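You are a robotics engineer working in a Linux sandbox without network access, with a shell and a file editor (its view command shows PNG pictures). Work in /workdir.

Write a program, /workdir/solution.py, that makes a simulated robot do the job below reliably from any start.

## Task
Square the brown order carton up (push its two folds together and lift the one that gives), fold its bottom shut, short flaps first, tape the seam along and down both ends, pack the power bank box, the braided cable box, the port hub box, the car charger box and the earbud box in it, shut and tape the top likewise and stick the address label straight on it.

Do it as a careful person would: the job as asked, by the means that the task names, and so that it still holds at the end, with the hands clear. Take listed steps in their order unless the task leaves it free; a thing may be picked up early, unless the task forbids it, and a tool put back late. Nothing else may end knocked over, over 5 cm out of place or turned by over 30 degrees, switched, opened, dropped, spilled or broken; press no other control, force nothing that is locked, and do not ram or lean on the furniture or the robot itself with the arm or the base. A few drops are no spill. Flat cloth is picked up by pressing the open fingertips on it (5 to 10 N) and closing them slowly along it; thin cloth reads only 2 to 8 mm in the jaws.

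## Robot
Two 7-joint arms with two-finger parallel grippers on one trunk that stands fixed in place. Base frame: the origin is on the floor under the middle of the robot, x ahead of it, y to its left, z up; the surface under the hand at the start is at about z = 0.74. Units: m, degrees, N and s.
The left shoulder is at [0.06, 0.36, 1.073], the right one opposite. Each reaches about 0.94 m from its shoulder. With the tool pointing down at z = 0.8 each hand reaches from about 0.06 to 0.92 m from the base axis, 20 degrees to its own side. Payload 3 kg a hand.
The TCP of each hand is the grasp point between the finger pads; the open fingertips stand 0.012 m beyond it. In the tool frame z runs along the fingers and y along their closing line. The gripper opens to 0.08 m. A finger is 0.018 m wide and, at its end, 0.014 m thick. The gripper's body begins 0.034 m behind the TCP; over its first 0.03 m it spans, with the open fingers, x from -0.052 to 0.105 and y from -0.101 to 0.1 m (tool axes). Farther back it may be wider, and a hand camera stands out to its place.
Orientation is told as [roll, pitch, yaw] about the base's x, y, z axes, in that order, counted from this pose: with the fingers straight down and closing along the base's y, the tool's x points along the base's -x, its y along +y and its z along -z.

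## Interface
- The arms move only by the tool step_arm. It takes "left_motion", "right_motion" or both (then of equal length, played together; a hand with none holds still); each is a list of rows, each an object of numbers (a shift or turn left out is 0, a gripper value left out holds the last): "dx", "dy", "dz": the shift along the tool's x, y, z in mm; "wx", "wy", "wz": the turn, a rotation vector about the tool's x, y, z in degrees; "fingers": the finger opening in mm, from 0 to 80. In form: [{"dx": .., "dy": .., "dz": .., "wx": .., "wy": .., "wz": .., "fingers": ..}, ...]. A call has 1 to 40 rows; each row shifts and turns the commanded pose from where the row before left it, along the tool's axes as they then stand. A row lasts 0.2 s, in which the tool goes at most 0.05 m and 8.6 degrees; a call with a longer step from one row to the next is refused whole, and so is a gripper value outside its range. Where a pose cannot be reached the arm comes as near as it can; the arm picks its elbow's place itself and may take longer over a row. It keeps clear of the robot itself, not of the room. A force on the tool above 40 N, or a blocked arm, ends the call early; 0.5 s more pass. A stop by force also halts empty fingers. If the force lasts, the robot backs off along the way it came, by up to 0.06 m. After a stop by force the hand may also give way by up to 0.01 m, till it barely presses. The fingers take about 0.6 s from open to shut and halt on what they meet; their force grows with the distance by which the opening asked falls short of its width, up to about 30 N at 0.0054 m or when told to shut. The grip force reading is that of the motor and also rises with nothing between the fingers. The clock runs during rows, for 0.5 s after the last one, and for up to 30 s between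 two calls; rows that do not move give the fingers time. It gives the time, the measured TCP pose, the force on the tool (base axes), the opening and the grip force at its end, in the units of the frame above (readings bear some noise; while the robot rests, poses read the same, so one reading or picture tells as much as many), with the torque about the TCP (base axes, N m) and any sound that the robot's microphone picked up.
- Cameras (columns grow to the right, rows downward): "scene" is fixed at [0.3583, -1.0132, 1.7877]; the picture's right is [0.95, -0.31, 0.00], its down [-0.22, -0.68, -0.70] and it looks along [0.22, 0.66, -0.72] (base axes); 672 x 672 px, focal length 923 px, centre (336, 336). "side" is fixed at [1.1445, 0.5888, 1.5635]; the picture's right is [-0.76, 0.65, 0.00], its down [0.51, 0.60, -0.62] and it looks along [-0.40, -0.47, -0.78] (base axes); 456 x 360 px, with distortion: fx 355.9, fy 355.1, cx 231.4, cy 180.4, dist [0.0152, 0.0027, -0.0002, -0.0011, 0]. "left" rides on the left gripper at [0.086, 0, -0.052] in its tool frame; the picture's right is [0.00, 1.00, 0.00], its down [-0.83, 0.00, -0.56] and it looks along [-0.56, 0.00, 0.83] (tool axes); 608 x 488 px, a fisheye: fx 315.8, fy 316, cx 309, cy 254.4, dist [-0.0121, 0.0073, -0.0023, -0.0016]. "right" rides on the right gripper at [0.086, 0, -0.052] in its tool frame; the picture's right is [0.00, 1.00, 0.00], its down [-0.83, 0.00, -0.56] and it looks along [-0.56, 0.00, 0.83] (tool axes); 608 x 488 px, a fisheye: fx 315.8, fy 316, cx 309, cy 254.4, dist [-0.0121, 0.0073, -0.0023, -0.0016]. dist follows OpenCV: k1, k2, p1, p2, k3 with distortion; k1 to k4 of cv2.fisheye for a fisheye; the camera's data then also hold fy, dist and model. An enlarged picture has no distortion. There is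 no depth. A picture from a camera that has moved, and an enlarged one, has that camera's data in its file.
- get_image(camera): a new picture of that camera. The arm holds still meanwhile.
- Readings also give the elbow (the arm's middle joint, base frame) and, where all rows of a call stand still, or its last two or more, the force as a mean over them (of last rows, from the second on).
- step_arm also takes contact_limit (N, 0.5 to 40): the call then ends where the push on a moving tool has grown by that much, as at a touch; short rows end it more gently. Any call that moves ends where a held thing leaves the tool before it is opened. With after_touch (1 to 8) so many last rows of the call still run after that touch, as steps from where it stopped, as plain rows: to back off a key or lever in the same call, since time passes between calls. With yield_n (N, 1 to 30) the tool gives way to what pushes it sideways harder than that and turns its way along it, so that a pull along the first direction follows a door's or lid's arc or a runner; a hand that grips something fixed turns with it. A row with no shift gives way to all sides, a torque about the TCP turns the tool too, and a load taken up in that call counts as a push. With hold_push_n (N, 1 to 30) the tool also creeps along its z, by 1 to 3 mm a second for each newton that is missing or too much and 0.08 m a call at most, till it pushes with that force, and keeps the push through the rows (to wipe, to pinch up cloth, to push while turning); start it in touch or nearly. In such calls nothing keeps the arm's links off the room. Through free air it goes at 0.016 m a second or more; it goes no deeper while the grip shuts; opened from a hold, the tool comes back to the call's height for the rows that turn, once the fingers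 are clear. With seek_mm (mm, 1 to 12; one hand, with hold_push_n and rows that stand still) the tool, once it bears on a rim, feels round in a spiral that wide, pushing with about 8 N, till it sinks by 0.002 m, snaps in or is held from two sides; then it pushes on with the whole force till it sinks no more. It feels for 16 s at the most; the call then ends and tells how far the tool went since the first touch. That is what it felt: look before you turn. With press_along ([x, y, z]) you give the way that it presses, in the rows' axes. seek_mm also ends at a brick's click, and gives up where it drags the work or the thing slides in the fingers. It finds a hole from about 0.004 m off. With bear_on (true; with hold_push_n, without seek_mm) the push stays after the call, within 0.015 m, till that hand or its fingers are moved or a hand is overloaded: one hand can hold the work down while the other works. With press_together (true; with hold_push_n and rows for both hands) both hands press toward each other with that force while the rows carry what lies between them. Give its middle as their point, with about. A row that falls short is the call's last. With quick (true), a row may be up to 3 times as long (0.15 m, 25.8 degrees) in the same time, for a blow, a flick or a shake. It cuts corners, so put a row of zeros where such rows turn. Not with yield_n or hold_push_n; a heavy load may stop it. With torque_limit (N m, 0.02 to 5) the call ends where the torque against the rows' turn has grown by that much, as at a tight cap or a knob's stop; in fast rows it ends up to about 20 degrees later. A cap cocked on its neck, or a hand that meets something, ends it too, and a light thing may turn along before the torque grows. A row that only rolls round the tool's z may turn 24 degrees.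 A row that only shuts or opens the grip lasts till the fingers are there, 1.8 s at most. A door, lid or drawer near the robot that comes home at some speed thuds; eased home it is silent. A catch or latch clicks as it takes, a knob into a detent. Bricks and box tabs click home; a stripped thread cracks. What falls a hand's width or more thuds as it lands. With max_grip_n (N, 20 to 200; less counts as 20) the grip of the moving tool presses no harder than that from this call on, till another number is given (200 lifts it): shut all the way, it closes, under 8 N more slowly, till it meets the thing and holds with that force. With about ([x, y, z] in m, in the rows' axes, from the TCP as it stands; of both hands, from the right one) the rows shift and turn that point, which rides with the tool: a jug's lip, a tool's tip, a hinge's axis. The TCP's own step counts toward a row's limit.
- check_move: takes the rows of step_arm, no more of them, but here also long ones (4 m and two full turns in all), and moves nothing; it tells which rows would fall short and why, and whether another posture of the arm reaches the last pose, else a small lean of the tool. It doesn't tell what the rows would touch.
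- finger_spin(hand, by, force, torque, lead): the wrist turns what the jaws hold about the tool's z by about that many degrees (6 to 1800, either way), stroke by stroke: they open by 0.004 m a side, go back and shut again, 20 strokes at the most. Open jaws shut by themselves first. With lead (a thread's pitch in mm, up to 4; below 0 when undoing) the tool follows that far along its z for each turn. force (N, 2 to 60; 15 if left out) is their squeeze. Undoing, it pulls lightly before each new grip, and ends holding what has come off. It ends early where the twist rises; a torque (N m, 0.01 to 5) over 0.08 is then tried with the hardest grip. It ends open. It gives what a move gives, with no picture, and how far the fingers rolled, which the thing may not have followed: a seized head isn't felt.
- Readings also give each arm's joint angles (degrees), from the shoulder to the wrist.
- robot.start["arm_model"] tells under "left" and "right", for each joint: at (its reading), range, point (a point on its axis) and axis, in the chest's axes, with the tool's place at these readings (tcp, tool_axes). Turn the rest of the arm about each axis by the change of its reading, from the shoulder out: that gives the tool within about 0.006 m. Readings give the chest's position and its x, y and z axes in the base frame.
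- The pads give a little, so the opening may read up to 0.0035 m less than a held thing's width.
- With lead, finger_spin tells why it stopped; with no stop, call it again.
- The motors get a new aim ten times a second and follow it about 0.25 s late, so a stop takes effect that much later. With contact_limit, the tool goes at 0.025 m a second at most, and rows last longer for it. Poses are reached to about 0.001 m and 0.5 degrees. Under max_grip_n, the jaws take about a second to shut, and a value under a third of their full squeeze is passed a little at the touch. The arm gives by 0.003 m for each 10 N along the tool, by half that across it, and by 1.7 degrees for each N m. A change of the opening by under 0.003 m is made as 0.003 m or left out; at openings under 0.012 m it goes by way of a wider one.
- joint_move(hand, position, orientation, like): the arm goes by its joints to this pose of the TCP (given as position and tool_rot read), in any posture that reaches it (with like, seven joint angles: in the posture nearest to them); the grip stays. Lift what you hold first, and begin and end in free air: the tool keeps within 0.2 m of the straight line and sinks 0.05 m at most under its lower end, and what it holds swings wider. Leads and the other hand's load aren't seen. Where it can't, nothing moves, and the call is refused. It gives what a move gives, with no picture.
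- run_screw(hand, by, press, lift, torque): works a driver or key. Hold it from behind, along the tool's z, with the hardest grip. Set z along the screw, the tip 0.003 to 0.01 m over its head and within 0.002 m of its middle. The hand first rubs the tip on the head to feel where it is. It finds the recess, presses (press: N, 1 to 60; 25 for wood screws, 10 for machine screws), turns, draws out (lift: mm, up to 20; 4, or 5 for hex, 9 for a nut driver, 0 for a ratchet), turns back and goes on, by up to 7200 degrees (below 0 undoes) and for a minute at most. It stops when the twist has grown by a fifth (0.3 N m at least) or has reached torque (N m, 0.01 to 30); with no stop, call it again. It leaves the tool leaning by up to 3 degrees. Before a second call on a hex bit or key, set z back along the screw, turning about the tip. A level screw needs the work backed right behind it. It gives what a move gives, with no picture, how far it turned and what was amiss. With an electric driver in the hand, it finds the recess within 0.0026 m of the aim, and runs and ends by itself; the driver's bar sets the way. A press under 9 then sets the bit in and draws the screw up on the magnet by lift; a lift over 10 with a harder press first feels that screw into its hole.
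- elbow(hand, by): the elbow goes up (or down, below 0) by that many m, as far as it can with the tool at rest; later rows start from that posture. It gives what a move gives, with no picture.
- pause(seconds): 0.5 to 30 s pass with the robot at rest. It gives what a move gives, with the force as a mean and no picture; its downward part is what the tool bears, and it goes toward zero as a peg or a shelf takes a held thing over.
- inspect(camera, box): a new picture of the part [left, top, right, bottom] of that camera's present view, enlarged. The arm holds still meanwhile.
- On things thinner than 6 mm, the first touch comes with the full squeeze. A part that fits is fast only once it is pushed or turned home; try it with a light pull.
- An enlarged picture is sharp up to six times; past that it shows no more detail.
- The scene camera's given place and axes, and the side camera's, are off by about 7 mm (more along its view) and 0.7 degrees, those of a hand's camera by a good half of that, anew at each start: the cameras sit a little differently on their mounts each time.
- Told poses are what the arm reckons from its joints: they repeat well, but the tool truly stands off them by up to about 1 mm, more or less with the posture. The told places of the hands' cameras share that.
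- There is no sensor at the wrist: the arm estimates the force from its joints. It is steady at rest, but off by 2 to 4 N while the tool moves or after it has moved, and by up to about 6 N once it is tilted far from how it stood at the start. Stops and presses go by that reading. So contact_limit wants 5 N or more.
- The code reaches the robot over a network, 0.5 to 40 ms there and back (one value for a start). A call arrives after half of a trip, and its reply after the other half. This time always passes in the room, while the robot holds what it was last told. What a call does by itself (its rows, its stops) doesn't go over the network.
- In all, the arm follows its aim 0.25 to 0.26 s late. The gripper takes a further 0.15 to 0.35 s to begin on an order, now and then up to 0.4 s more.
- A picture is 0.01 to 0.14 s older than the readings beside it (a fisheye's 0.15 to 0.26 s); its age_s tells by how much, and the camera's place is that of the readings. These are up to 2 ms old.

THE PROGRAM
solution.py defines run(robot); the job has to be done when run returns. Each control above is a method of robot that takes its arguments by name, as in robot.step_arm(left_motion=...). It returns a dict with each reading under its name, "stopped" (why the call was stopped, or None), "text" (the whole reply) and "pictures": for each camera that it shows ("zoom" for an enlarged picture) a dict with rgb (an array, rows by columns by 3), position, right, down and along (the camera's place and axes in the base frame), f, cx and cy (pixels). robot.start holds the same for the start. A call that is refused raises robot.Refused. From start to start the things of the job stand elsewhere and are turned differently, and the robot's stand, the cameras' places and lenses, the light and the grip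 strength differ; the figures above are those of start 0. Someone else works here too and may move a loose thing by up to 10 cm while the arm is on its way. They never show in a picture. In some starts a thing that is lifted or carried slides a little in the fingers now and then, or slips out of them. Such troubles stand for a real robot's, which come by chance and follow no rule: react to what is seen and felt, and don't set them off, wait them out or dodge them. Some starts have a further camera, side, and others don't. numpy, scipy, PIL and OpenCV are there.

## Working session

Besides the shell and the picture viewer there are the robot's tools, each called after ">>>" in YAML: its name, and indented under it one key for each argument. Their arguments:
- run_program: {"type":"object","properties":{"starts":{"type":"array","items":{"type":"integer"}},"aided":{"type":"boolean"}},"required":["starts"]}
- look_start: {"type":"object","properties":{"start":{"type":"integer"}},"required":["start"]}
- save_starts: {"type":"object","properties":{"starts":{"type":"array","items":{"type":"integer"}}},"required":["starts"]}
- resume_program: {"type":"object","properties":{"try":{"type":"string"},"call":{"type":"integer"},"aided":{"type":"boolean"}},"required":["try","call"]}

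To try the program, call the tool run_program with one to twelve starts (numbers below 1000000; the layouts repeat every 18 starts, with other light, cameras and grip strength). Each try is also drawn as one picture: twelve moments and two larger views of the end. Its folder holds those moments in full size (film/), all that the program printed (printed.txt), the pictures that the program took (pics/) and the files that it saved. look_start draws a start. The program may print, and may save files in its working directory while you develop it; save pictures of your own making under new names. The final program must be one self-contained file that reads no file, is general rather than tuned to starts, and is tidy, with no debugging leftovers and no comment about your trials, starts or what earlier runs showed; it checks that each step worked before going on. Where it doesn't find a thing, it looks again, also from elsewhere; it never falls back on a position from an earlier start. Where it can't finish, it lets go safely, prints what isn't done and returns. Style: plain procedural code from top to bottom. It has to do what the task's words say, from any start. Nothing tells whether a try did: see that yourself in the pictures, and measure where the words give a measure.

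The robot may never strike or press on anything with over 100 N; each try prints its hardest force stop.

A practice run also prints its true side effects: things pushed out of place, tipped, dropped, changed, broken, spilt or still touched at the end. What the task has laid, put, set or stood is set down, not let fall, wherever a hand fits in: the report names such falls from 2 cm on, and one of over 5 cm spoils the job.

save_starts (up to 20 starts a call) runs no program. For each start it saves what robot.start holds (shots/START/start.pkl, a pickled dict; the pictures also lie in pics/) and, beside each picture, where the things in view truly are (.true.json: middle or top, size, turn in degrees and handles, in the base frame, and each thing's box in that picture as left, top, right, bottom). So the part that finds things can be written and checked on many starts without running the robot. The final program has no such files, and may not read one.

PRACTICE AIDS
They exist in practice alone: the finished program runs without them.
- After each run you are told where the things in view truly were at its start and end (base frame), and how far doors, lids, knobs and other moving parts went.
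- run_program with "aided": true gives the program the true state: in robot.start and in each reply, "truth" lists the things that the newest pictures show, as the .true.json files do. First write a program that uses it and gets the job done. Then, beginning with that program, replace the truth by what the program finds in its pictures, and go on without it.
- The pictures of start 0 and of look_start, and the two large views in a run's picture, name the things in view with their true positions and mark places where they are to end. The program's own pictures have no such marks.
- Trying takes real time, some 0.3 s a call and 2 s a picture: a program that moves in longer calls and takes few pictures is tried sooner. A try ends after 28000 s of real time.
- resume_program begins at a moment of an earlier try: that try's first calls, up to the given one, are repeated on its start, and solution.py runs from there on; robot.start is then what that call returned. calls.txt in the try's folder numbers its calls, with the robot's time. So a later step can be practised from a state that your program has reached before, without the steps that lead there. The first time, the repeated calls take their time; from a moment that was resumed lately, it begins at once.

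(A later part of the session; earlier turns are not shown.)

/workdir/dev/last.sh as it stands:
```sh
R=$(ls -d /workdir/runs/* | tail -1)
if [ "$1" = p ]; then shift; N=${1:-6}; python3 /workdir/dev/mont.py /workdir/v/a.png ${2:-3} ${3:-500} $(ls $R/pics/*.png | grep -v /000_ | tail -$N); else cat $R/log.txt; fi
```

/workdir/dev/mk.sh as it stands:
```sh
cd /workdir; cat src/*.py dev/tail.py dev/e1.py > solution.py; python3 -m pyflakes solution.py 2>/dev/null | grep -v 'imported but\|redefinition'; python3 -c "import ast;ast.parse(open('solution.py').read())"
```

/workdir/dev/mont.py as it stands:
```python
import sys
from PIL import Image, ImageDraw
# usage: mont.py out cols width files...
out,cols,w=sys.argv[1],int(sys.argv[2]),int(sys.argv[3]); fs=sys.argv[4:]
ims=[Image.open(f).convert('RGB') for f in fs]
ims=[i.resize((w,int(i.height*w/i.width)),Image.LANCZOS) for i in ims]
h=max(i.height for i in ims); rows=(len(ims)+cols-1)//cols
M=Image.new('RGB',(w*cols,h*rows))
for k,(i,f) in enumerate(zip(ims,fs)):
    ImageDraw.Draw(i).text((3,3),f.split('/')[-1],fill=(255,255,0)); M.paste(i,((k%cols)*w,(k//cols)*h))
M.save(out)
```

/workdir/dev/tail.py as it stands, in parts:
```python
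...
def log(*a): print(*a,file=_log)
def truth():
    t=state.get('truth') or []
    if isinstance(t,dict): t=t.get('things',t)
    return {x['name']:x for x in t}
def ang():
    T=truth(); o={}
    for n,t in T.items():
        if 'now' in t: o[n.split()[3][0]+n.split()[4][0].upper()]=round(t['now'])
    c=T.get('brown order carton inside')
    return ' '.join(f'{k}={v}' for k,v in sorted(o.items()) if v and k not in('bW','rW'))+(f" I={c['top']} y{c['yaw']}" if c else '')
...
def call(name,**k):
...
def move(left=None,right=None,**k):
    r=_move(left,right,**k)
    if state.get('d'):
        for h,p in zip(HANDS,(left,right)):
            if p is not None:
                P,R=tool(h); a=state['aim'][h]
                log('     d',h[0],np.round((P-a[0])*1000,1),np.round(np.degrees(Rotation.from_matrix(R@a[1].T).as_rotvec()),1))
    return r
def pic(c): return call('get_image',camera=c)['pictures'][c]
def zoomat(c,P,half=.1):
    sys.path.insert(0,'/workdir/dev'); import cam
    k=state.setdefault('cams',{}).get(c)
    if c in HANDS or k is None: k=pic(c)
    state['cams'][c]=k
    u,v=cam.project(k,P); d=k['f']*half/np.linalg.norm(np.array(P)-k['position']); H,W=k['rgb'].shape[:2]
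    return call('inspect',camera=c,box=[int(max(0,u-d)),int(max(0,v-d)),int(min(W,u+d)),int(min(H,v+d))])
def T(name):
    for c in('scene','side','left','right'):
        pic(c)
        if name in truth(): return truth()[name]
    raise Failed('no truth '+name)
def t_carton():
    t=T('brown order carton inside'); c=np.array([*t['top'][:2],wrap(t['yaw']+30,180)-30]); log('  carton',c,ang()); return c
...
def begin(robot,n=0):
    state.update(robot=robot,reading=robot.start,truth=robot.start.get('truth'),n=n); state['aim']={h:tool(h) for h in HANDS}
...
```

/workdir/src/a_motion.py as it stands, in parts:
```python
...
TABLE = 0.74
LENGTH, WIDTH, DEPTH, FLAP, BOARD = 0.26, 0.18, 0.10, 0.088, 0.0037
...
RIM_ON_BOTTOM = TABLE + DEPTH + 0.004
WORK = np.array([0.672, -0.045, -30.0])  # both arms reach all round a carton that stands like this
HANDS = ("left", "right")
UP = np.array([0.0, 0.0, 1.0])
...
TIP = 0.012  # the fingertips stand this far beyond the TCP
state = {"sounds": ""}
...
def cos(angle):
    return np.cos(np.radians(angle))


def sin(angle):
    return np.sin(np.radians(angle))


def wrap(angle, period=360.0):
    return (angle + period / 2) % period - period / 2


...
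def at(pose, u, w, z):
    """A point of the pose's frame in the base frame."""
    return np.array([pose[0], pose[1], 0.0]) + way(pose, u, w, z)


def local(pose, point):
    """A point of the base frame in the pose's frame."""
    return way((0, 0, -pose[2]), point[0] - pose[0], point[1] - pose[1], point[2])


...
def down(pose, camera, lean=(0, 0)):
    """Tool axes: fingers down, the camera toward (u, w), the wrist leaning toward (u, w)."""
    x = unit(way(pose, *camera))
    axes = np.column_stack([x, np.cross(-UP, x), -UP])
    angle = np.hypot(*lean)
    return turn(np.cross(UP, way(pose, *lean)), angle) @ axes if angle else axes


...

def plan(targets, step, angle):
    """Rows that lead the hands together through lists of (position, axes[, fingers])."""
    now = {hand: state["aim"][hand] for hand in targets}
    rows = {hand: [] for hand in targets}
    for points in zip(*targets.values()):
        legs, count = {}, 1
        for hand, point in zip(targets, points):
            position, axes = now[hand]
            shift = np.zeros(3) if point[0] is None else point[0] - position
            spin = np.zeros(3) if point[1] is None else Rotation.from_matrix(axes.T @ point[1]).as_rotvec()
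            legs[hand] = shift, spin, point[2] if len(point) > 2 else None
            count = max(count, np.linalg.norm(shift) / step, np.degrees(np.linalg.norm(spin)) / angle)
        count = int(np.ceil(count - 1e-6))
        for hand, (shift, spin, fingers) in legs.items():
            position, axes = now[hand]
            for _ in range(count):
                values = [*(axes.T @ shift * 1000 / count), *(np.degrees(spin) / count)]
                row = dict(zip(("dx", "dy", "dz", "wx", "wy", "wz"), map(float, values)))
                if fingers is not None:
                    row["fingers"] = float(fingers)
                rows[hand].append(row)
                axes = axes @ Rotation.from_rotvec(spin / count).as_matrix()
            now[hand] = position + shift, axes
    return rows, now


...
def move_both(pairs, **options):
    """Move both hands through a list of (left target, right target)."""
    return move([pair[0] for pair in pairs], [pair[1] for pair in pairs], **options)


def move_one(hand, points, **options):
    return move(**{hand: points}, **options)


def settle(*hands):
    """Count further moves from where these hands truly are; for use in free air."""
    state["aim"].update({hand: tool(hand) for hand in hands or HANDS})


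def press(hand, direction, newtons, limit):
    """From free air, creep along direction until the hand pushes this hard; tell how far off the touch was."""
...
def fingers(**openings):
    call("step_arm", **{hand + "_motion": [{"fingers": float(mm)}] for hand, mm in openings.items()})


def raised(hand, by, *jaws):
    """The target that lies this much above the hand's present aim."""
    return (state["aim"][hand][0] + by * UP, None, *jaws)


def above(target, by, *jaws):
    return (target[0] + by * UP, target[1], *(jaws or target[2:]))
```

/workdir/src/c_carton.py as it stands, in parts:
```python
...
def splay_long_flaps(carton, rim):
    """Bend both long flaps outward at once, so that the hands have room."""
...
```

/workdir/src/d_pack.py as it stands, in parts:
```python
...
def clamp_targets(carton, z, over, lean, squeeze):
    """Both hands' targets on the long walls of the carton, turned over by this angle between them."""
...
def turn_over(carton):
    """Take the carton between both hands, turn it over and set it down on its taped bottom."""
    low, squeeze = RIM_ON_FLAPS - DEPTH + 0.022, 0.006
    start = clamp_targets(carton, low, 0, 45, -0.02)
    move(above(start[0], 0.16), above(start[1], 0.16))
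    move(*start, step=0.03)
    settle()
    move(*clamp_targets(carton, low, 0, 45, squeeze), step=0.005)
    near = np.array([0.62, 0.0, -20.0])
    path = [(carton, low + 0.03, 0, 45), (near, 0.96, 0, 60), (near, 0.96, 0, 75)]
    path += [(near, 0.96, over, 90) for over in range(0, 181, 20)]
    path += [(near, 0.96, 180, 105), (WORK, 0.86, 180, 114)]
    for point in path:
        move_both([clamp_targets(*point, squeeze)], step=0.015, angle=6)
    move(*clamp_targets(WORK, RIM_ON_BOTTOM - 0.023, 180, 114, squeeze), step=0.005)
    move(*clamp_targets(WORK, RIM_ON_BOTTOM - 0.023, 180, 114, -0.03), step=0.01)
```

```bash
cd /workdir && cut -c1-150 runs/066_start11/log.txt | sed 's/ I=.*y-\?[0-9.]*//' | awk 'NR>40' | cut -c1-110; R=runs/066_start1; python3 dev/mont.py v/a.png 3 500 $(ls $R/pics/*.png | grep -v /000_ | tail -7)
```

```text
#43 t_gun:566 t159 R(-1,-0,2)w45 bB=52 fB=53 lB=89 lW=88 rB=89
gun {'name': 'red tape gun', 'centre': [0.646, -0.416, 0.769], 'size': [0.307, 0.125, 0.058], 'yaw': 92.0, 'ti
  carton [  0.665  -0.036 -31.   ] bB=52 fB=53 lB=89 lW=88 rB=89
#46 hold_shut:347 t162 L(-1,0,2)w80 bB=52 fB=53 lB=89 lW=88 rB=89
#47 hold_shut:348 t164 L(0,0,8)w79 bB=78 fB=78 fT=2 lB=89 lW=88 rB=89
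#48 press:174 t164 L(1,1,10)w79 bB=81 fB=80 fT=2 lB=90 lW=88 rB=90
#49 press:174 t165 L(-1,2,11)w79 bB=83 fB=82 fT=2 lB=90 lW=88 rB=90
#50 press:174 t166 L(1,2,10)w78 bB=84 fB=84 fT=2 lB=90 lW=88 rB=90
#51 press:174 t167 L(1,2,11)w78 bB=86 fB=86 fT=2 lB=90 lW=88 rB=90
#52 press:174 t167 L(1,2,11)w78 bB=88 fB=88 fT=2 lB=90 lW=88 rB=90
#53 press:174 t168 L(1,2,12)w78 bB=89 fB=89 fT=2 lB=90 lW=88 rB=90
#54 press:174 t169 L(-2,2,14)w78 bB=90 fB=90 fT=2 lB=90 lW=88 rB=90
#55 press:174 t169 L(-3,3,16)w78 bB=90 fB=90 fT=2 lB=90 lW=88 rB=90
#56 press:174 t170 L(-3,3,18)w78 bB=90 fB=90 fT=2 lB=90 lW=88 rB=90
#57 take_gun:380 t172 L(-3,3,18)w78 R(-2,1,0)w45 bB=90 fB=90 lB=90 lW=88 rB=90
#58 take_gun:381 t174 L(-3,3,18)w78 R(-2,1,0)w45 bB=90 fB=90 lB=90 lW=88 rB=90
#59 take_gun:382 t175 L(-3,3,18)w78 R(-0,1,2)w22 bB=90 fB=90 lB=90 lW=88 rB=90
#60 take_gun:384 t177 L(-3,3,18)w78 R(-1,-1,-5)w22 bB=90 fB=90 lB=90 lW=88 rB=90
  carton [  0.665  -0.036 -31.   ] bB=90 fB=90 lB=90 lW=88 rB=90
#62 tape_seam:470 t186 L(-3,4,18)w78 R(-2,-2,-4)w22 bB=90 fB=90 lB=90 lW=88 rB=90
#63 tape_seam:470 t188 L(-3,3,18)w78 R(-3,-1,-4)w22 bB=90 fB=90 lB=90 lW=88 rB=90
#64 roll:401 t189 L(-3,3,18)w78 R(-2,-1,-4)w22 bB=90 fB=90 lB=90 lW=88 rB=90
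#65 roll:401 t191 L(-4,4,18)w78 R(3,-4,-4)w24 bB=90 fB=90 lB=90 lW=88 rB=90
#66 roll:401 t193 L(-3,4,18)w78 R(3,-4,-4)w25 bB=90 fB=90 lB=90 lW=88 rB=90 ['heard: rip']
#67 roll:401 t197 L(-2,3,18)w78 R(1,-5,-2)w27 bB=90 fB=90 lB=90 lW=88 rB=90 ['heard: rip, rip, rip']
#68 roll:401 t199 L(-3,4,18)w78 R(-3,-1,-5)w22 bB=90 fB=90 lB=90 lW=88 rB=90
#69 roll:401 t205 L(-2,4,18)w78 R(-2,-2,-5)w22 bB=90 fB=90 lB=90 lW=88 rB=90
#70 press:174 t205 L(-2,4,18)w78 R(-2,-3,-5)w22 bB=90 fB=90 lB=90 lW=88 rB=90
#71 press:174 t206 L(-3,4,18)w78 R(-2,-2,-6)w22 bB=90 fB=90 lB=90 lW=88 rB=90
#72 press:174 t207 L(-2,4,18)w78 R(-1,-2,-4)w22 bB=90 fB=90 lB=90 lW=88 rB=90
#73 press:174 t208 L(-3,4,18)w78 R(-2,-2,-4)w22 bB=90 fB=90 lB=90 lW=88 rB=90
#74 press:174 t208 L(-2,4,18)w78 R(-2,-2,-3)w22 bB=90 fB=90 lB=90 lW=88 rB=90
#75 press:174 t209 L(-2,4,18)w78 R(-2,-1,-4)w22 bB=90 fB=90 lB=90 lW=88 rB=90
#76 press:174 t210 L(-2,4,18)w78 R(-2,-2,-3)w22 bB=90 fB=90 lB=90 lW=88 rB=90
#77 press:174 t210 L(-2,3,18)w78 R(-2,-2,0)w22 bB=90 fB=90 lB=90 lW=88 rB=90
#78 press:174 t211 L(-2,3,18)w78 R(-2,-2,3)w22 bB=90 fB=90 lB=90 lW=88 rB=90
#79 roll:401 t213 L(-2,3,17)w78 R(0,-1,3)w22 bB=90 fB=90 lB=90 lW=88 rB=90 ['heard: rip']
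#80 tape_top:428 t216 L(-0,3,-1)w80 bB=90 bT=1 fB=90 lB=90 lW=88 rB=90
#81 press:174 t217 L(-1,3,4)w79 bB=90 bT=1 fB=90 lB=90 lW=88 rB=90
#82 press:174 t218 L(-4,4,10)w79 bB=90 bT=1 fB=90 lB=90 lW=88 rB=90
#83 press:174 t219 L(-5,5,14)w79 bB=90 bT=1 fB=90 lB=90 lW=88 rB=90
#84 press:174 t219 L(-5,5,16)w79 bB=90 bT=1 fB=90 lB=90 lW=88 rB=90
#85 press:174 t220 L(-6,5,18)w79 bB=90 bT=1 fB=90 lB=90 lW=88 rB=90
#86 roll:401 t228 L(-3,5,17)w79 R(-4,-0,-0)w22 bB=90 bT=1 fB=90 lB=90 lW=88 rB=90 ['heard: rip, rip, rip, rip,
#87 roll:401 t237 L(-3,5,18)w79 R(-3,-2,-4)w22 bB=90 bT=1 fB=90 lB=90 lW=88 rB=90
#88 roll:401 t240 L(-3,5,18)w79 R(-2,-2,-4)w22 bB=90 bT=1 fB=90 lB=90 lW=88 rB=90
#89 press:174 t240 L(-4,5,18)w79 R(-1,-3,-4)w22 bB=90 bT=1 fB=90 lB=90 lW=88 rB=90
#90 press:174 t241 L(-3,5,18)w79 R(-2,-2,-3)w22 bB=90 bT=1 fB=90 lB=90 lW=88 rB=90
#91 press:174 t242 L(-3,5,17)w79 R(-3,-1,-3)w22 bB=90 bT=1 fB=90 lB=90 lW=88 rB=90
#92 press:174 t242 L(-3,5,18)w79 R(-2,-1,-4)w22 bB=90 bT=1 fB=90 lB=90 lW=88 rB=90
#93 press:174 t243 L(-2,5,17)w79 R(-4,-1,-4)w22 bB=90 bT=1 fB=90 lB=90 lW=88 rB=90
#94 press:174 t244 L(-2,4,17)w79 R(-7,2,-4)w22 bB=90 bT=1 fB=90 lB=90 lW=88 rB=90 ['heard: rip']
#95 press:174 t245 L(-2,4,17)w79 R(-7,2,-4)w22 bB=90 bT=1 fB=90 lB=90 lW=88 rB=90
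#96 press:174 t245 L(-1,3,17)w79 R(-7,1,-5)w22 bB=90 bT=1 fB=90 lB=90 lW=88 rB=90
#97 press:174 t246 L(0,2,17)w79 R(-8,2,-5)w22 bB=90 bT=1 fB=90 lB=90 lW=88 rB=90
#98 roll:401 t250 L(3,0,16)w79 R(-9,3,-2)w22 bB=90 bT=1 fB=90 lB=90 lW=88 rB=90 ['heard: rip, rip']
#99 roll:401 t253 L(2,2,17)w79 R(-2,-1,-3)w22 bB=90 bT=1 fB=90 lB=90 lW=88 rB=90
#100 press:174 t253 L(3,1,16)w79 R(-2,-2,-4)w22 bB=90 bT=1 fB=90 lB=90 lW=88 rB=90
#101 press:174 t254 L(2,2,17)w79 R(-2,-2,-4)w22 bB=90 bT=1 fB=90 lB=90 lW=88 rB=90
#102 press:174 t255 L(2,2,17)w79 R(-1,-1,-3)w22 bB=90 bT=1 fB=90 lB=90 lW=88 rB=90
#103 press:174 t256 L(2,2,17)w79 R(-1,-1,-3)w22 bB=90 bT=1 fB=90 lB=90 lW=88 rB=90
#104 press:174 t256 L(2,1,17)w79 R(-2,-1,-3)w22 bB=90 bT=1 fB=90 lB=90 lW=88 rB=90
#105 press:174 t257 L(2,1,17)w79 R(-4,-1,-4)w22 bB=90 bT=1 fB=90 lB=90 lW=88 rB=90
#106 press:174 t258 L(2,1,17)w79 R(-4,-0,-4)w22 bB=90 bT=1 fB=90 lB=90 lW=88 rB=90
#107 press:174 t258 L(2,2,17)w79 R(-4,-0,-4)w22 bB=90 bT=1 fB=90 lB=90 lW=88 rB=90
#108 press:174 t259 L(2,1,17)w79 R(-5,1,-4)w22 bB=90 bT=1 fB=90 lB=90 lW=88 rB=90
#109 roll:401 t260 L(2,2,17)w79 R(-5,0,-4)w23 bB=90 bT=1 fB=90 lB=90 lW=88 rB=90
#110 roll:401 t261 L(2,1,17)w79 R(-6,0,-5)w23 bB=90 bT=1 fB=90 lB=90 lW=88 rB=90 ['heard: snap']
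#111 roll:401 t264 L(2,2,17)w79 R(-2,-1,-3)w23 bB=90 bT=1 fB=90 lB=90 lW=88 rB=90
#112 tape_seam:474 t268 L(0,1,1)w80 bB=90 fB=90 lB=90 lW=88 rB=90
#113 roll:401 t273 R(-1,-0,-4)w22 bB=90 fB=90 lB=90 rB=90
#114 tape_seam:476 t281 R(-2,0,-2)w22 fB=90 fT=1 lB=90 lW=88 rB=90
[0.1921 0.037  0.018 ]
#115 put_gun_ba:458 t283 R(-1,-1,-3)w22 fB=90 fT=1 lB=90 lW=88 rB=90
#116 put_gun_ba:459 t285 R(-0,-0,-4)w22 fB=90 fT=1 lB=90 lW=88
#117 put_gun_ba:461 t286 R(-4,0,6)w22 fB=90 fT=1 lB=90 lW=88
#118 put_gun_ba:462 t288 R(0,1,-0)w45 fB=90 fT=1 lB=90 lW=88
#119 put_gun_ba:463 t290 R(-1,1,1)w45 fB=90 fT=1 lB=90 lW=88 rB=90
#120 main:600 t291 R(-1,0,2)w45 bB=90 fB=90 lB=90 lW=88 rB=90
  carton [  0.667  -0.036 -30.   ] bB=90 fB=90 lB=90 lW=88 rB=90
#126 turn_over:496 t295 L(-1,3,0)w80 R(-1,-1,0)w80 bB=90 fB=90 fT=1 lB=90 lW=88 rB=90
#127 turn_over:497 t298 L(0,4,-1)w80 R(-1,-1,2)w80 bB=90 bT=1 fB=90 fT=1 lB=90 lW=88 rB=90
#128 turn_over:499 t300 L(6,13,-1)w80 R(-7,-9,-1)w80 bB=90 bT=1 fB=90 fT=1 lB=90 lW=88 rB=90
#129 turn_over:505 t300 L(5,13,-1)w80 R(-6,-10,2)w80 bB=90 bT=1 fB=90 fT=1 lB=90 lW=88 rB=90
#130 turn_over:505 t303 L(4,14,-2)w80 R(-6,-12,1)w80 bB=90 bT=1 fB=90 fT=1 lB=90 lW=88 rB=90
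#131 turn_over:505 t304 L(2,16,-2)w80 R(-4,-13,1)w80 bB=90 bT=1 fB=90 fT=1 lB=90 lW=88 rB=90
#132 turn_over:505 t305 L(2,17,-2)w80 R(-7,-13,0)w80 bB=90 bT=1 fB=90 fT=1 lB=90 lW=88 rB=90
#133 turn_over:505 t306 L(4,16,-2)w80 R(-5,-13,0)w80 bB=90 bT=1 fB=90 fT=1 lB=90 lW=88 rB=90
#134 turn_over:505 t308 L(3,14,-2)w80 R(-6,-13,-1)w80 bB=90 bT=1 fB=90 fT=1 lB=90 lW=88 rB=90
#135 turn_over:505 t309 L(4,16,-1)w80 R(-7,-12,1)w80 bB=90 bT=1 fB=90 fT=1 lB=90 lW=88 rB=90
#136 turn_over:505 t310 L(4,14,-3)w80 R(-8,-13,-0)w80 bB=90 bT=1 fB=90 fT=1 lB=90 lW=88 rB=90
#137 turn_over:505 t311 L(3,16,-2)w80 R(-7,-13,-0)w80 bB=90 bT=1 fB=90 fT=1 lB=90 lW=88 rB=90
#138 turn_over:505 t313 L(3,14,-2)w80 R(-5,-12,-2)w80 bB=90 bT=1 fB=90 fT=1 lB=90 lW=88 rB=90
#139 turn_over:505 t314 L(3,15,-2)w80 R(-6,-12,0)w80 bB=90 bT=1 fB=90 fT=1 lB=90 lW=88 rB=90
#140 turn_over:505 t315 L(2,15,-2)w80 R(-6,-12,-0)w80 bB=90 bT=1 fB=90 fT=1 lB=90 lW=88 rB=90
#141 turn_over:505 t317 L(3,15,-2)w80 R(-6,-11,0)w80 bB=90 bT=1 fB=90 fT=1 lB=90 lW=88 rB=90
#142 turn_over:505 t318 L(3,14,-2)w80 R(-4,-11,0)w80 bB=90 bT=1 fB=90 fT=1 lB=90 lW=88 rB=90
#143 turn_over:505 t320 L(5,14,-1)w80 R(-7,-10,-0)w80 bB=90 bT=1 fB=90 fT=1 lB=90 lW=88 rB=90
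#144 turn_over:506 t322 L(4,14,2)w80 R(-6,-10,7)w80 bB=90 bT=1 fB=90 fT=1 lB=90 lW=88 rB=90
#145 turn_over:507 t324 L(0,4,-0)w80 R(-1,-2,-0)w80 bB=90 bT=1 fB=90 fT=1 lB=90 lW=88 rB=90
#146 main:603 t324 L(-1,5,-1)w80 R(-1,-1,1)w80 bB=90 bT=1 fB=90 fT=1 lB=90
  carton [  0.672  -0.045 -30.   ] bB=90 bT=1 fB=90 fT=1 lB=90
```

View /workdir/v/a.png

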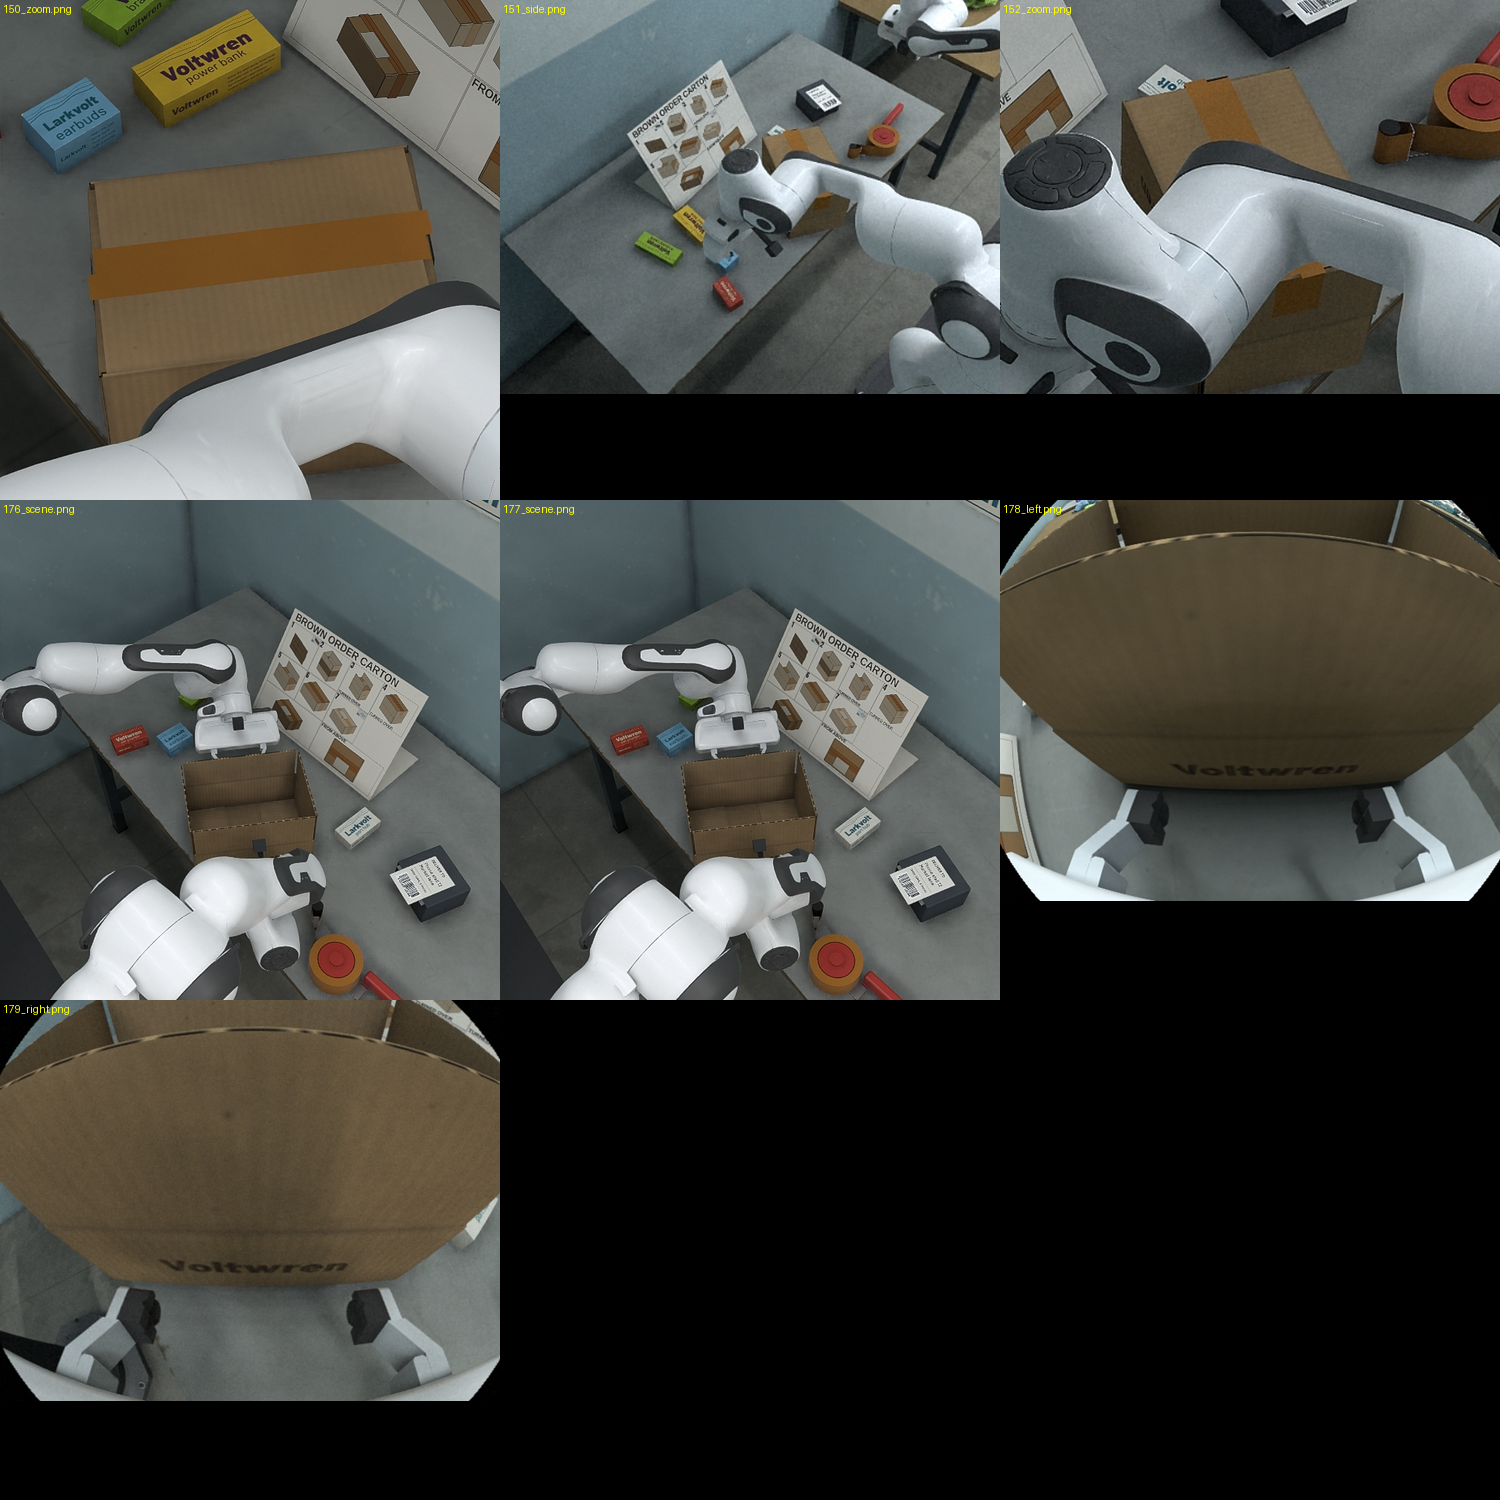

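```bash
cd /workdir && grep -n "" runs/066_start11/calls.txt | sed -n '118,128p'; cat > dev/e1.py <<'EOF'
def main(robot):
    begin(robot,120)
    c=t_carton()
    move(left=(at(c,-.2,0,.95),down(c,(-1,0),(-25,0)),80)); zoomat('left',at(c,-.134,0,.9),.07)
    move(left=(at(c,-.1,0.1,1.05),down(c,(-1,1))))
    turn_over(c)
    move(raised('left',.17),raised('right',.17))
    c=WORK
    move(left=(at(c,-.2,0,1.0),down(c,(-1,0),(-25,0)),80))
    move(left=(at(c,-.2,0,.8),down(c,(-1,0),(-25,0)),80)); zoomat('left',at(c,-.134,0,.78),.07)
    move(left=raised('left',.2))
EOF
sh dev/mk.sh
```

```text
118:118 288.0 s step_arm
119:119 290.0 s step_arm
120:120 291.4 s step_arm
121:121 291.4 s get_image
122:122 291.4 s get_image
123:123 291.4 s inspect
124:124 291.4 s get_image
125:125 291.5 s inspect
126:126 295.4 s step_arm
127:127 297.9 s step_arm
128:128 299.6 s step_arm
```

>>> resume_program:
  try: "066_start11"
  call: 120
  aided: true

```text
start 11: the program ran to its end; ended at 336 s after 31 calls; force stops 0; side effects: none; picture: runs/067_start11/film.png
truly, at the start (base frame, m): brown order carton middle [0.73, 0.09, 0.742], turned -90.0 degrees; power bank box middle [0.825, 0.285, 0.758], turned 1.0 degrees; brown order carton inside top [0.685, 0.09, 0.833], turned -90.0 degrees; braided cable box middle [0.83, 0.372, 0.753], turned -1.0 degrees; port hub box middle [0.81, -0.28, 0.754], turned 1.0 degrees; car charger box middle [0.68, 0.372, 0.758], turned -2.0 degrees; earbud box middle [0.685, 0.285, 0.759], turned 2.0 degrees; address label middle [0.815, -0.405, 0.815], turned -90.0 degrees; brown order carton left bottom flap middle [0.638, 0.13, 0.749], turned to 0.0 degrees (shut 90.0, open 0.0); brown order carton back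 bottom flap middle [0.634, -0.09, 0.752], turned to 0.0 degrees (shut 90.0, open 0.0); brown order carton right bottom flap middle [0.638, -0.13, 0.745], turned to -0.0 degrees (shut 90.0, open 0.0); brown order carton front bottom flap middle [0.634, 0.09, 0.742], turned to 0.0 degrees (shut 90.0, open 0.0); brown order carton back wall middle [0.73, -0.09, 0.752], turned to 178.0 degrees (shut 90.0, open 0.0); brown order carton left wall middle [0.73, 0.13, 0.749], turned to 2.0 degrees (shut 90.0, open 0.0); brown order carton back top flap middle [0.826, -0.09, 0.752], turned to 0.0 degrees (shut 90.0, open 0.0); red tape gun middle [0.646, -0.416, 0.769], turned 92.0 degrees
truly, at the end (base frame, m): brown order carton middle [0.626, -0.124, 0.792], turned 150.0 degrees; power bank box middle [0.825, 0.285, 0.758], turned 1.0 degrees; brown order carton inside top [0.672, -0.044, 0.748], turned 150.0 degrees; braided cable box middle [0.83, 0.372, 0.753], turned -1.0 degrees; port hub box middle [0.906, -0.256, 0.754], turned 2.0 degrees; car charger box middle [0.68, 0.372, 0.758], turned -2.0 degrees; earbud box middle [0.685, 0.285, 0.759], turned 2.0 degrees; address label middle [0.815, -0.405, 0.815], turned -90.0 degrees; brown order carton front top flap middle [0.626, -0.124, 0.889], turned to 0.4 degrees (shut 90.0, open 0.0); brown order carton right top flap middle [0.556, 0.023, 0.885], turned to -0.0 degrees (shut 90.0, open 0.0); brown order carton right wall middle [0.556, 0.023, 0.792], turned to 88.3 degrees (shut 90.0, open 0.0); brown order carton left top flap middle [0.784, -0.109, 0.885], turned to 0.0 degrees (shut 90.0, open 0.0); brown order carton back top flap middle [0.713, 0.037, 0.889], turned to 1.2 degrees (shut 90.0, open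 0.0); brown order carton front bottom flap middle [0.649, -0.084, 0.742], turned to 90.0 degrees (shut 90.0, open 0.0); brown order carton left wall middle [0.784, -0.109, 0.792], turned to 88.3 degrees (shut 90.0, open 0.0); brown order carton right bottom flap middle [0.596, 0.001, 0.746], turned to 89.7 degrees (shut 90.0, open 0.0)
truly, parts that move: brown order carton left bottom flap turns from 90 (shut) to 0 (open) degrees: 0 at the start, 0 to 103.9 on the way, 89.7 at the end; brown order carton back bottom flap turns from 90 (shut) to 0 (open) degrees: 0 at the start, -71.6 to 90.3 on the way, 90 at the end; brown order carton right bottom flap turns from 90 (shut) to 0 (open) degrees: -0 at the start, -0 to 98 on the way, 89.7 at the end; brown order carton front bottom flap turns from 90 (shut) to 0 (open) degrees: 0 at the start, -70.7 to 90.3 on the way, 90 at the end; brown order carton back wall turns from 90 (shut) to 0 (open) degrees: 178 at the start, 48.3 to 178 on the way, 91.7 at the end; brown order carton left wall turns from 90 (shut) to 0 (open) degrees: 2 at the start, 2 to 131.7 on the way, 88.3 at the end; brown order carton back top flap turns from 90 (shut) to 0 (open) degrees: 0 at the start, -1.2 to 5.6 on the way, 1.2 at the end; brown order carton left top flap turns from 90 (shut) to 0 (open) degrees: 0 at the start, 0 to 0 on the way, 0 at the end
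```

```bash
cd /workdir && sh dev/last.sh p 4 2 600
```

```text
(no output)
```

View /workdir/v/a.png

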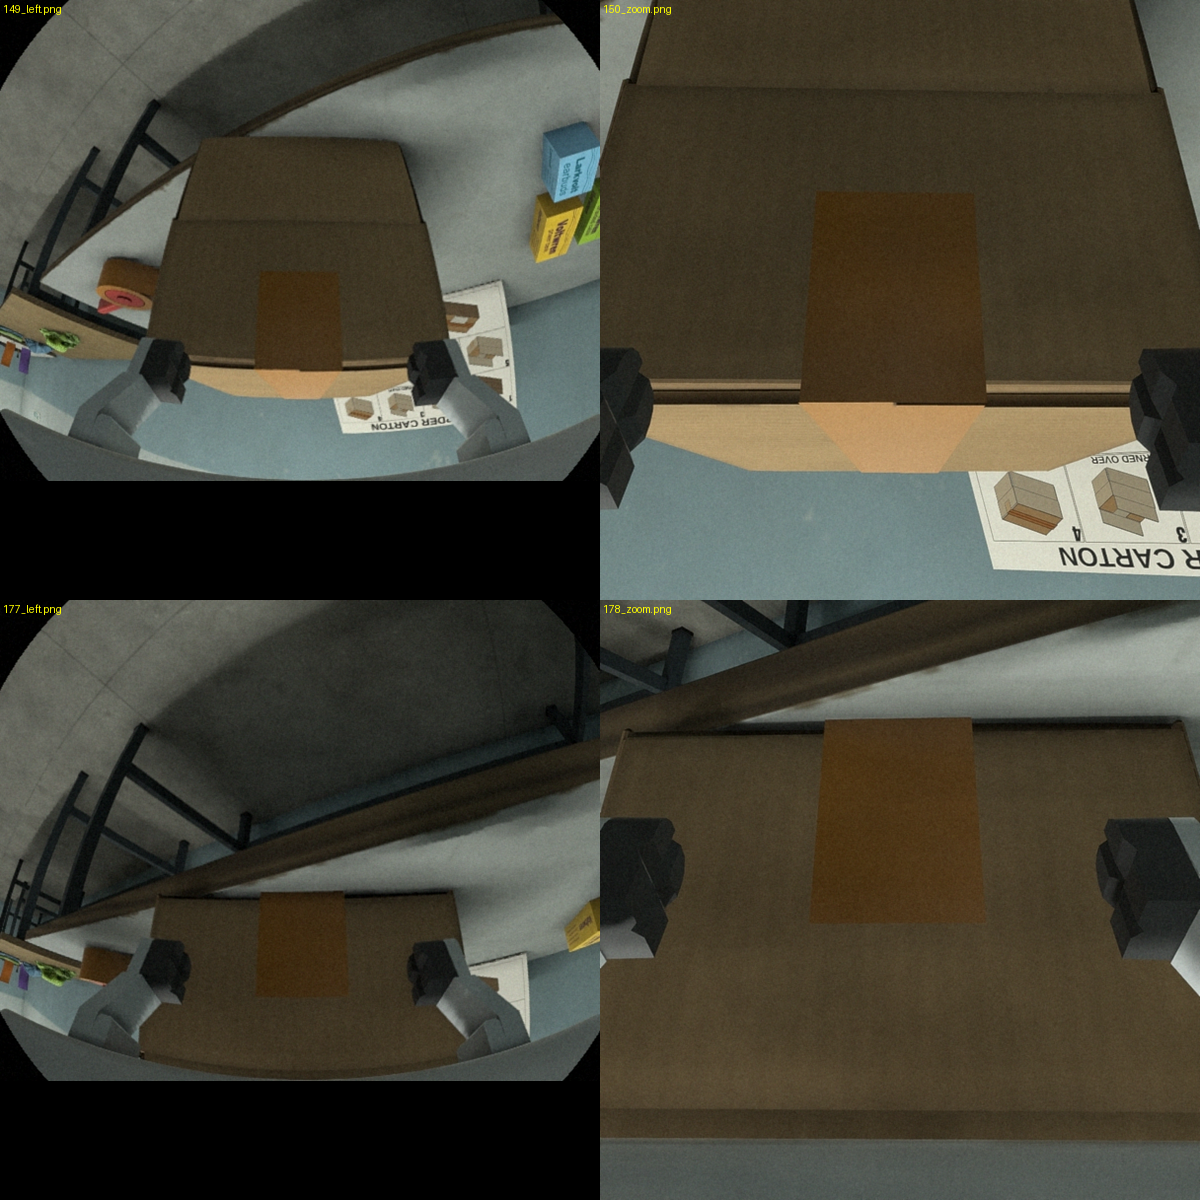

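```bash
cd /workdir && ls runs/066_start11/pics | grep png | tr '\n' ' '; python3 - <<'EOF'
import glob,cv2,numpy as np
fs=sorted(glob.glob('/workdir/runs/066_start11/pics/*_scene.png'),key=lambda f:int(f.split('/')[-1].split('_')[0]))
ims=[]
for f in fs:
    im=cv2.imread(f)[40:300,260:560].copy(); cv2.putText(im,f.split('/')[-1],(3,14),0,.45,(0,255,255)); ims.append(im)
while len(ims)%5: ims.append(ims[0]*0)
cv2.imwrite('/workdir/v/a.png',np.vstack([np.hstack(ims[i:i+5]) for i in range(0,len(ims),5)]))
EOF
grep -n "get_image" runs/066_start11/calls.txt | tr '\n' ';'
```

```text
000_left.png 000_right.png 000_scene.png 000_side.png 009_scene.png 016_scene.png 028_scene.png 036_scene.png 044_scene.png 058_right.png 059_scene.png 077_scene.png 145_scene.png 146_scene.png 147_zoom.png 148_side.png 149_zoom.png 173_scene.png 174_scene.png 175_left.png 176_right.png 7:7 23.8 s get_image;12:12 38.6 s get_image;21:21 82.5 s get_image;27:27 93.8 s get_image;33:33 118.3 s get_image;44:44 158.9 s get_image;45:45 159.0 s get_image;61:61 176.9 s get_image;121:121 291.4 s get_image;122:122 291.4 s get_image;124:124 291.4 s get_image;147:147 324.5 s get_image;148:148 324.6 s get_image;149:149 324.6 s get_image;150:150 324.6 s get_image;
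```

View /workdir/v/a.png

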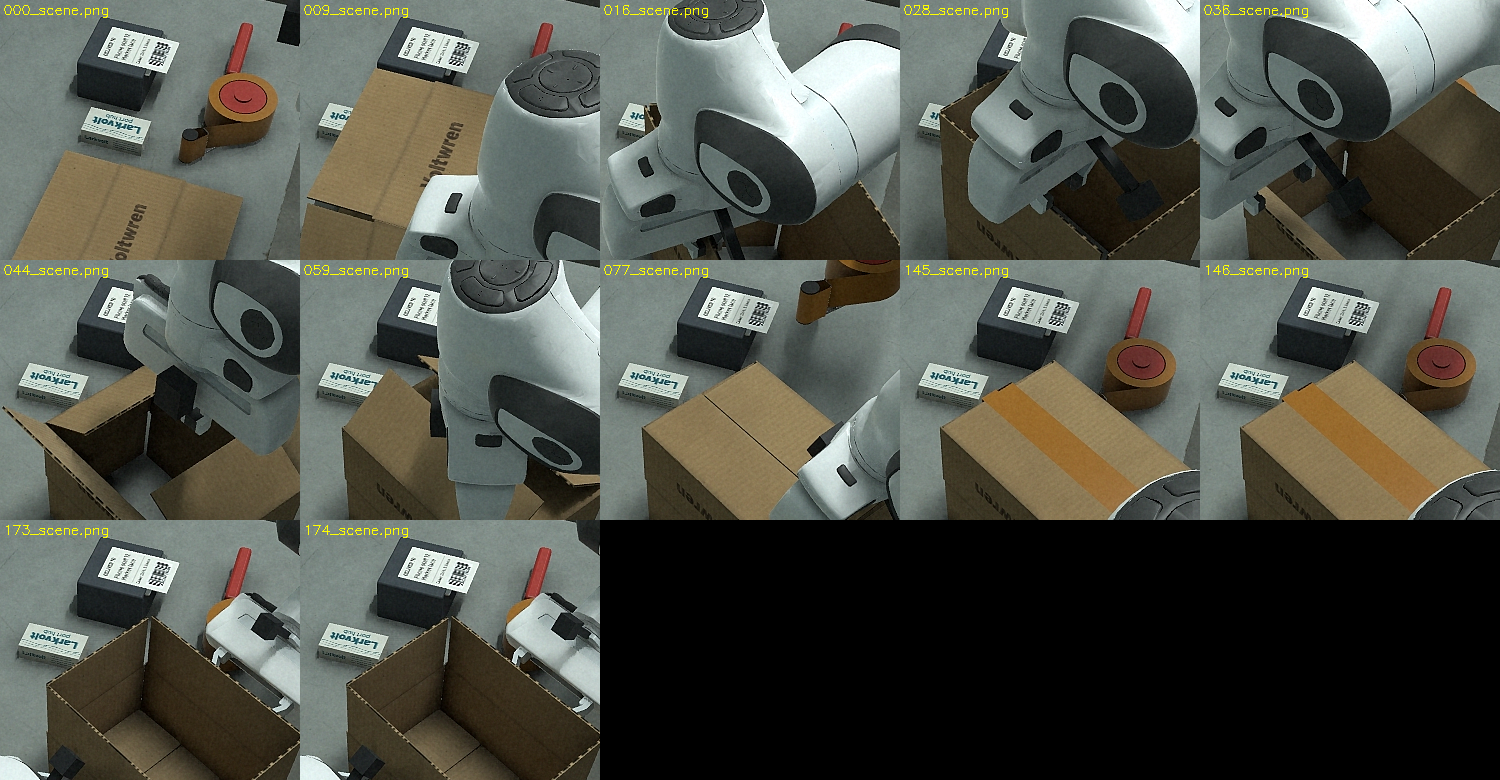

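```bash
cd /workdir && python3 - <<'EOF'
s=open('src/d_pack.py').read()
s=s.replace("(WORK, 0.86, 180, 114)","(PACK, 0.86, 180, 114)").replace("clamp_targets(WORK,","clamp_targets(PACK,")
s=s.replace("""    near = np.array([0.62, 0.0, -20.0])""","""    near = np.array([0.62, 0.0, -15.0])""")
s=s.replace("""    for point in path:
        move_both([clamp_targets(*point, squeeze)], step=0.015, angle=6)
""","""    move_both([clamp_targets(*point, squeeze) for point in path], step=0.015, angle=6)
""")
s+='''    move(raised("left", 0.16), raised("right", 0.16))


# ---------------------------------------------------------------- packing

FLOOR = TABLE + 0.009  # the inside of the bottom
ROOM = 0.024  # inside the carton the hand can go this far from the middle toward an end
CARRY = 0.99
HUB_SPOT = np.array([0.86, -0.185])  # here the hand has room between the carton and the feeder


def lean_to_reach(hand, position, heading):
    """The least lean of the wrist against the heading with which the hand gets to this position."""
    for lean in range(15, 40, 5):
        if in_reach(hand, position, down((0, 0, heading), (1, 0), (-lean, 0))):
            return lean
    return 40


def drag_box(box, height, goal):
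    """Slide a box along the table under the right hand's shut fingertips."""
    start = at(box, 0, 0, TABLE + height)
    lean = lean_to_reach("right", start, 0)
    axes = down(BASE, (0, -1), (-lean, 10))
    touch = start - TIP * axes[:, 2] + 0.014 * sin(lean) * UP + [0.014, 0, 0.002], axes, 0
    move(right=[(np.array([0.75, -0.25, CARRY]), axes, 0), above(touch, 0.07), above(touch, 0.008)])
    press("right", -UP, 6, 0.02)
    move(right=(state["aim"]["right"][0] + [*(goal - box[:2]), 0], None), step=0.008)
    move(right=[raised("right", 0.03), (np.array([0.78, -0.25, 0.95]), None)])


def take_box(hand, box, size):
    """Grip a box across its width and lift it; tell the lean of the wrist and the height of the grip."""
    height = max(0.018, size[2] - 0.014)
    lean = lean_to_reach(hand, at(box, 0, 0, TABLE + 0.08), box[2])
    grip = at(box, 0, 0, TABLE + height), down(box, (1, 0), (-lean, 0)), size[1] * 1000 + 18
    clear = np.array([min(box[0], 0.78), box[1] + np.sign(box[1]) * 0.05, 0.92])
    move_one(hand, [(clear + 0.07 * UP, *grip[1:]), (clear, None), above(grip, 0.05)])
    settle(hand)
    move_one(hand, grip, step=0.012)
    fingers(**{hand: 0})
    move_one(hand, [raised(hand, 0.06), (clear, None), (clear + 0.07 * UP, None)], step=0.025)
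    return lean, height


def inside(hand, carton, u, z, lean):
    """The target inside the carton for a hand that closes along the carton's length."""
    side = 1 if hand == "left" else -1
    w = side * (0.063 * sin(lean) - 0.0265 * cos(lean))
    return at(carton, u, w, z), down(carton, (0, side), (0, -side * lean))


def lay_box(hand, carton, u, level, size, lean, height):
    """Set the held box down on what lies at this level, and let go."""
    z = level + height
    move_one(hand, inside(hand, carton, 0, CARRY, lean), step=0.025)
    settle(hand)
    move_one(hand, [inside(hand, carton, 0, z + 0.045, lean), inside(hand, carton, u, z + 0.012, lean)], step=0.02)
    press(hand, -UP, 4, 0.03)
    move_one(hand, raised(hand, 0.001, size[1] * 1000 + 14))
    call("pause", seconds=0.5)
    move_one(hand, [raised(hand, 0.035), inside(hand, carton, 0, z + 0.045, lean)], step=0.02)


def push_to_end(hand, carton, end, width, z, lean):
    """Get behind what was just laid and push it to that end with the back of a finger."""
    jaws = 2 * (LENGTH / 2 - 0.002 - width - ROOM - 0.014)
    move_one(hand, (*inside(hand, carton, -end * ROOM, z + 0.05, lean), 0))
    call("pause", seconds=0.5)
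    move_one(hand, inside(hand, carton, -end * ROOM, z, lean), step=0.012)
    move_one(hand, inside(hand, carton, end * ROOM, z, lean), step=0.008)
    move_one(hand, [(None, None, mm) for mm in np.linspace(0, min(80, jaws * 1000), 8)])
    call("pause", seconds=0.5)
    move_one(hand, inside(hand, carton, 0, z, lean), step=0.02)


def leave_carton(hand, carton, lean):
    side = 1 if hand == "left" else -1
    move_one(hand, [inside(hand, carton, 0, CARRY, lean), (np.array([0.66, side * 0.33, 1.02]), down(BASE, (1, 0), (-15, 0)))])
'''
open('src/d_pack.py','w').write(s)
s=open('src/a_motion.py').read()
s=s.replace('''HANDS = ("left", "right")''','''PACK = np.array([0.655, 0.03, 0.0])  # standing like this it leaves room to pick the boxes up
BASE = np.zeros(3)
HANDS = ("left", "right")''')
s=s.replace('''def plan(targets''','''def in_reach(hand, position, axes):
    wrist = position - 0.21 * axes[:, 2] - [0.06, 0.36 if hand == "left" else -0.36, 1.073]
    along = wrist @ axes[:, 2]
    return np.hypot(along, np.linalg.norm(wrist - along * axes[:, 2]) - 0.088) < 0.705


def plan(targets''')
open('src/a_motion.py','w').write(s)
EOF
cat >> dev/tail.py <<'EOF'
def t_box(name):
    t=T(name+' box'); return np.array([*t['centre'][:2],wrap(t['yaw'],180)]),t['size']
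def t_pack():
    for c in('scene','side','left','right'):
        pic(c); t=truth().get('brown order carton inside')
        if t: c=np.array([*t['top'][:2],wrap(t['yaw']+15,180)-15]); log('  carton',c,ang()); return c
def where(*names):
    pic('scene'); t=truth()
    log('   ',[(n,np.round(local(state['c'],t[n+' box']['centre']),3).tolist(),t[n+' box']['yaw'],t[n+' box']['tilt']) for n in('power bank','braided cable','port hub','car charger','earbud') if n+' box' in t])
def pack_all():
    c=state['c']=t_pack()
    for name,hand,u,level,end in(('power bank','left',ROOM,0,1),('braided cable','left',-ROOM,0,0),('port hub','right',-ROOM,.026,-1),('car charger','left',0,0,0),('earbud','left',0,.033,0)):
        b,size=t_box(name)
        if hand=='right': drag_box(b,size[2],HUB_SPOT); b,size=t_box(name); log(b)
        lean,height=take_box(hand,b,size)
        lay_box(hand,c,u,FLOOR+level,size,lean,height)
        if end: push_to_end(hand,c,end,size[1],FLOOR+.028,lean)
        leave_carton(hand,c,lean); where(); c=state['c']=t_pack()
EOF
cat > dev/e1.py <<'EOF'
def main(robot):
    begin(robot,120); state['q']=1
    turn_over(t_carton())
    c=t_pack()
    move((at(c,0,.12,1.03),down(c,(-1,0))),(at(c,0,-.12,1.03),down(c,(1,0))))
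    splay_long_flaps(c,RIM_ON_BOTTOM)
    move((np.array([.66,.33,1.02]),down(BASE,(0,1))),(np.array([.66,-.33,1.02]),down(BASE,(1,0))))
    pack_all()
EOF
sh dev/mk.sh
```

```text
(no output)
```

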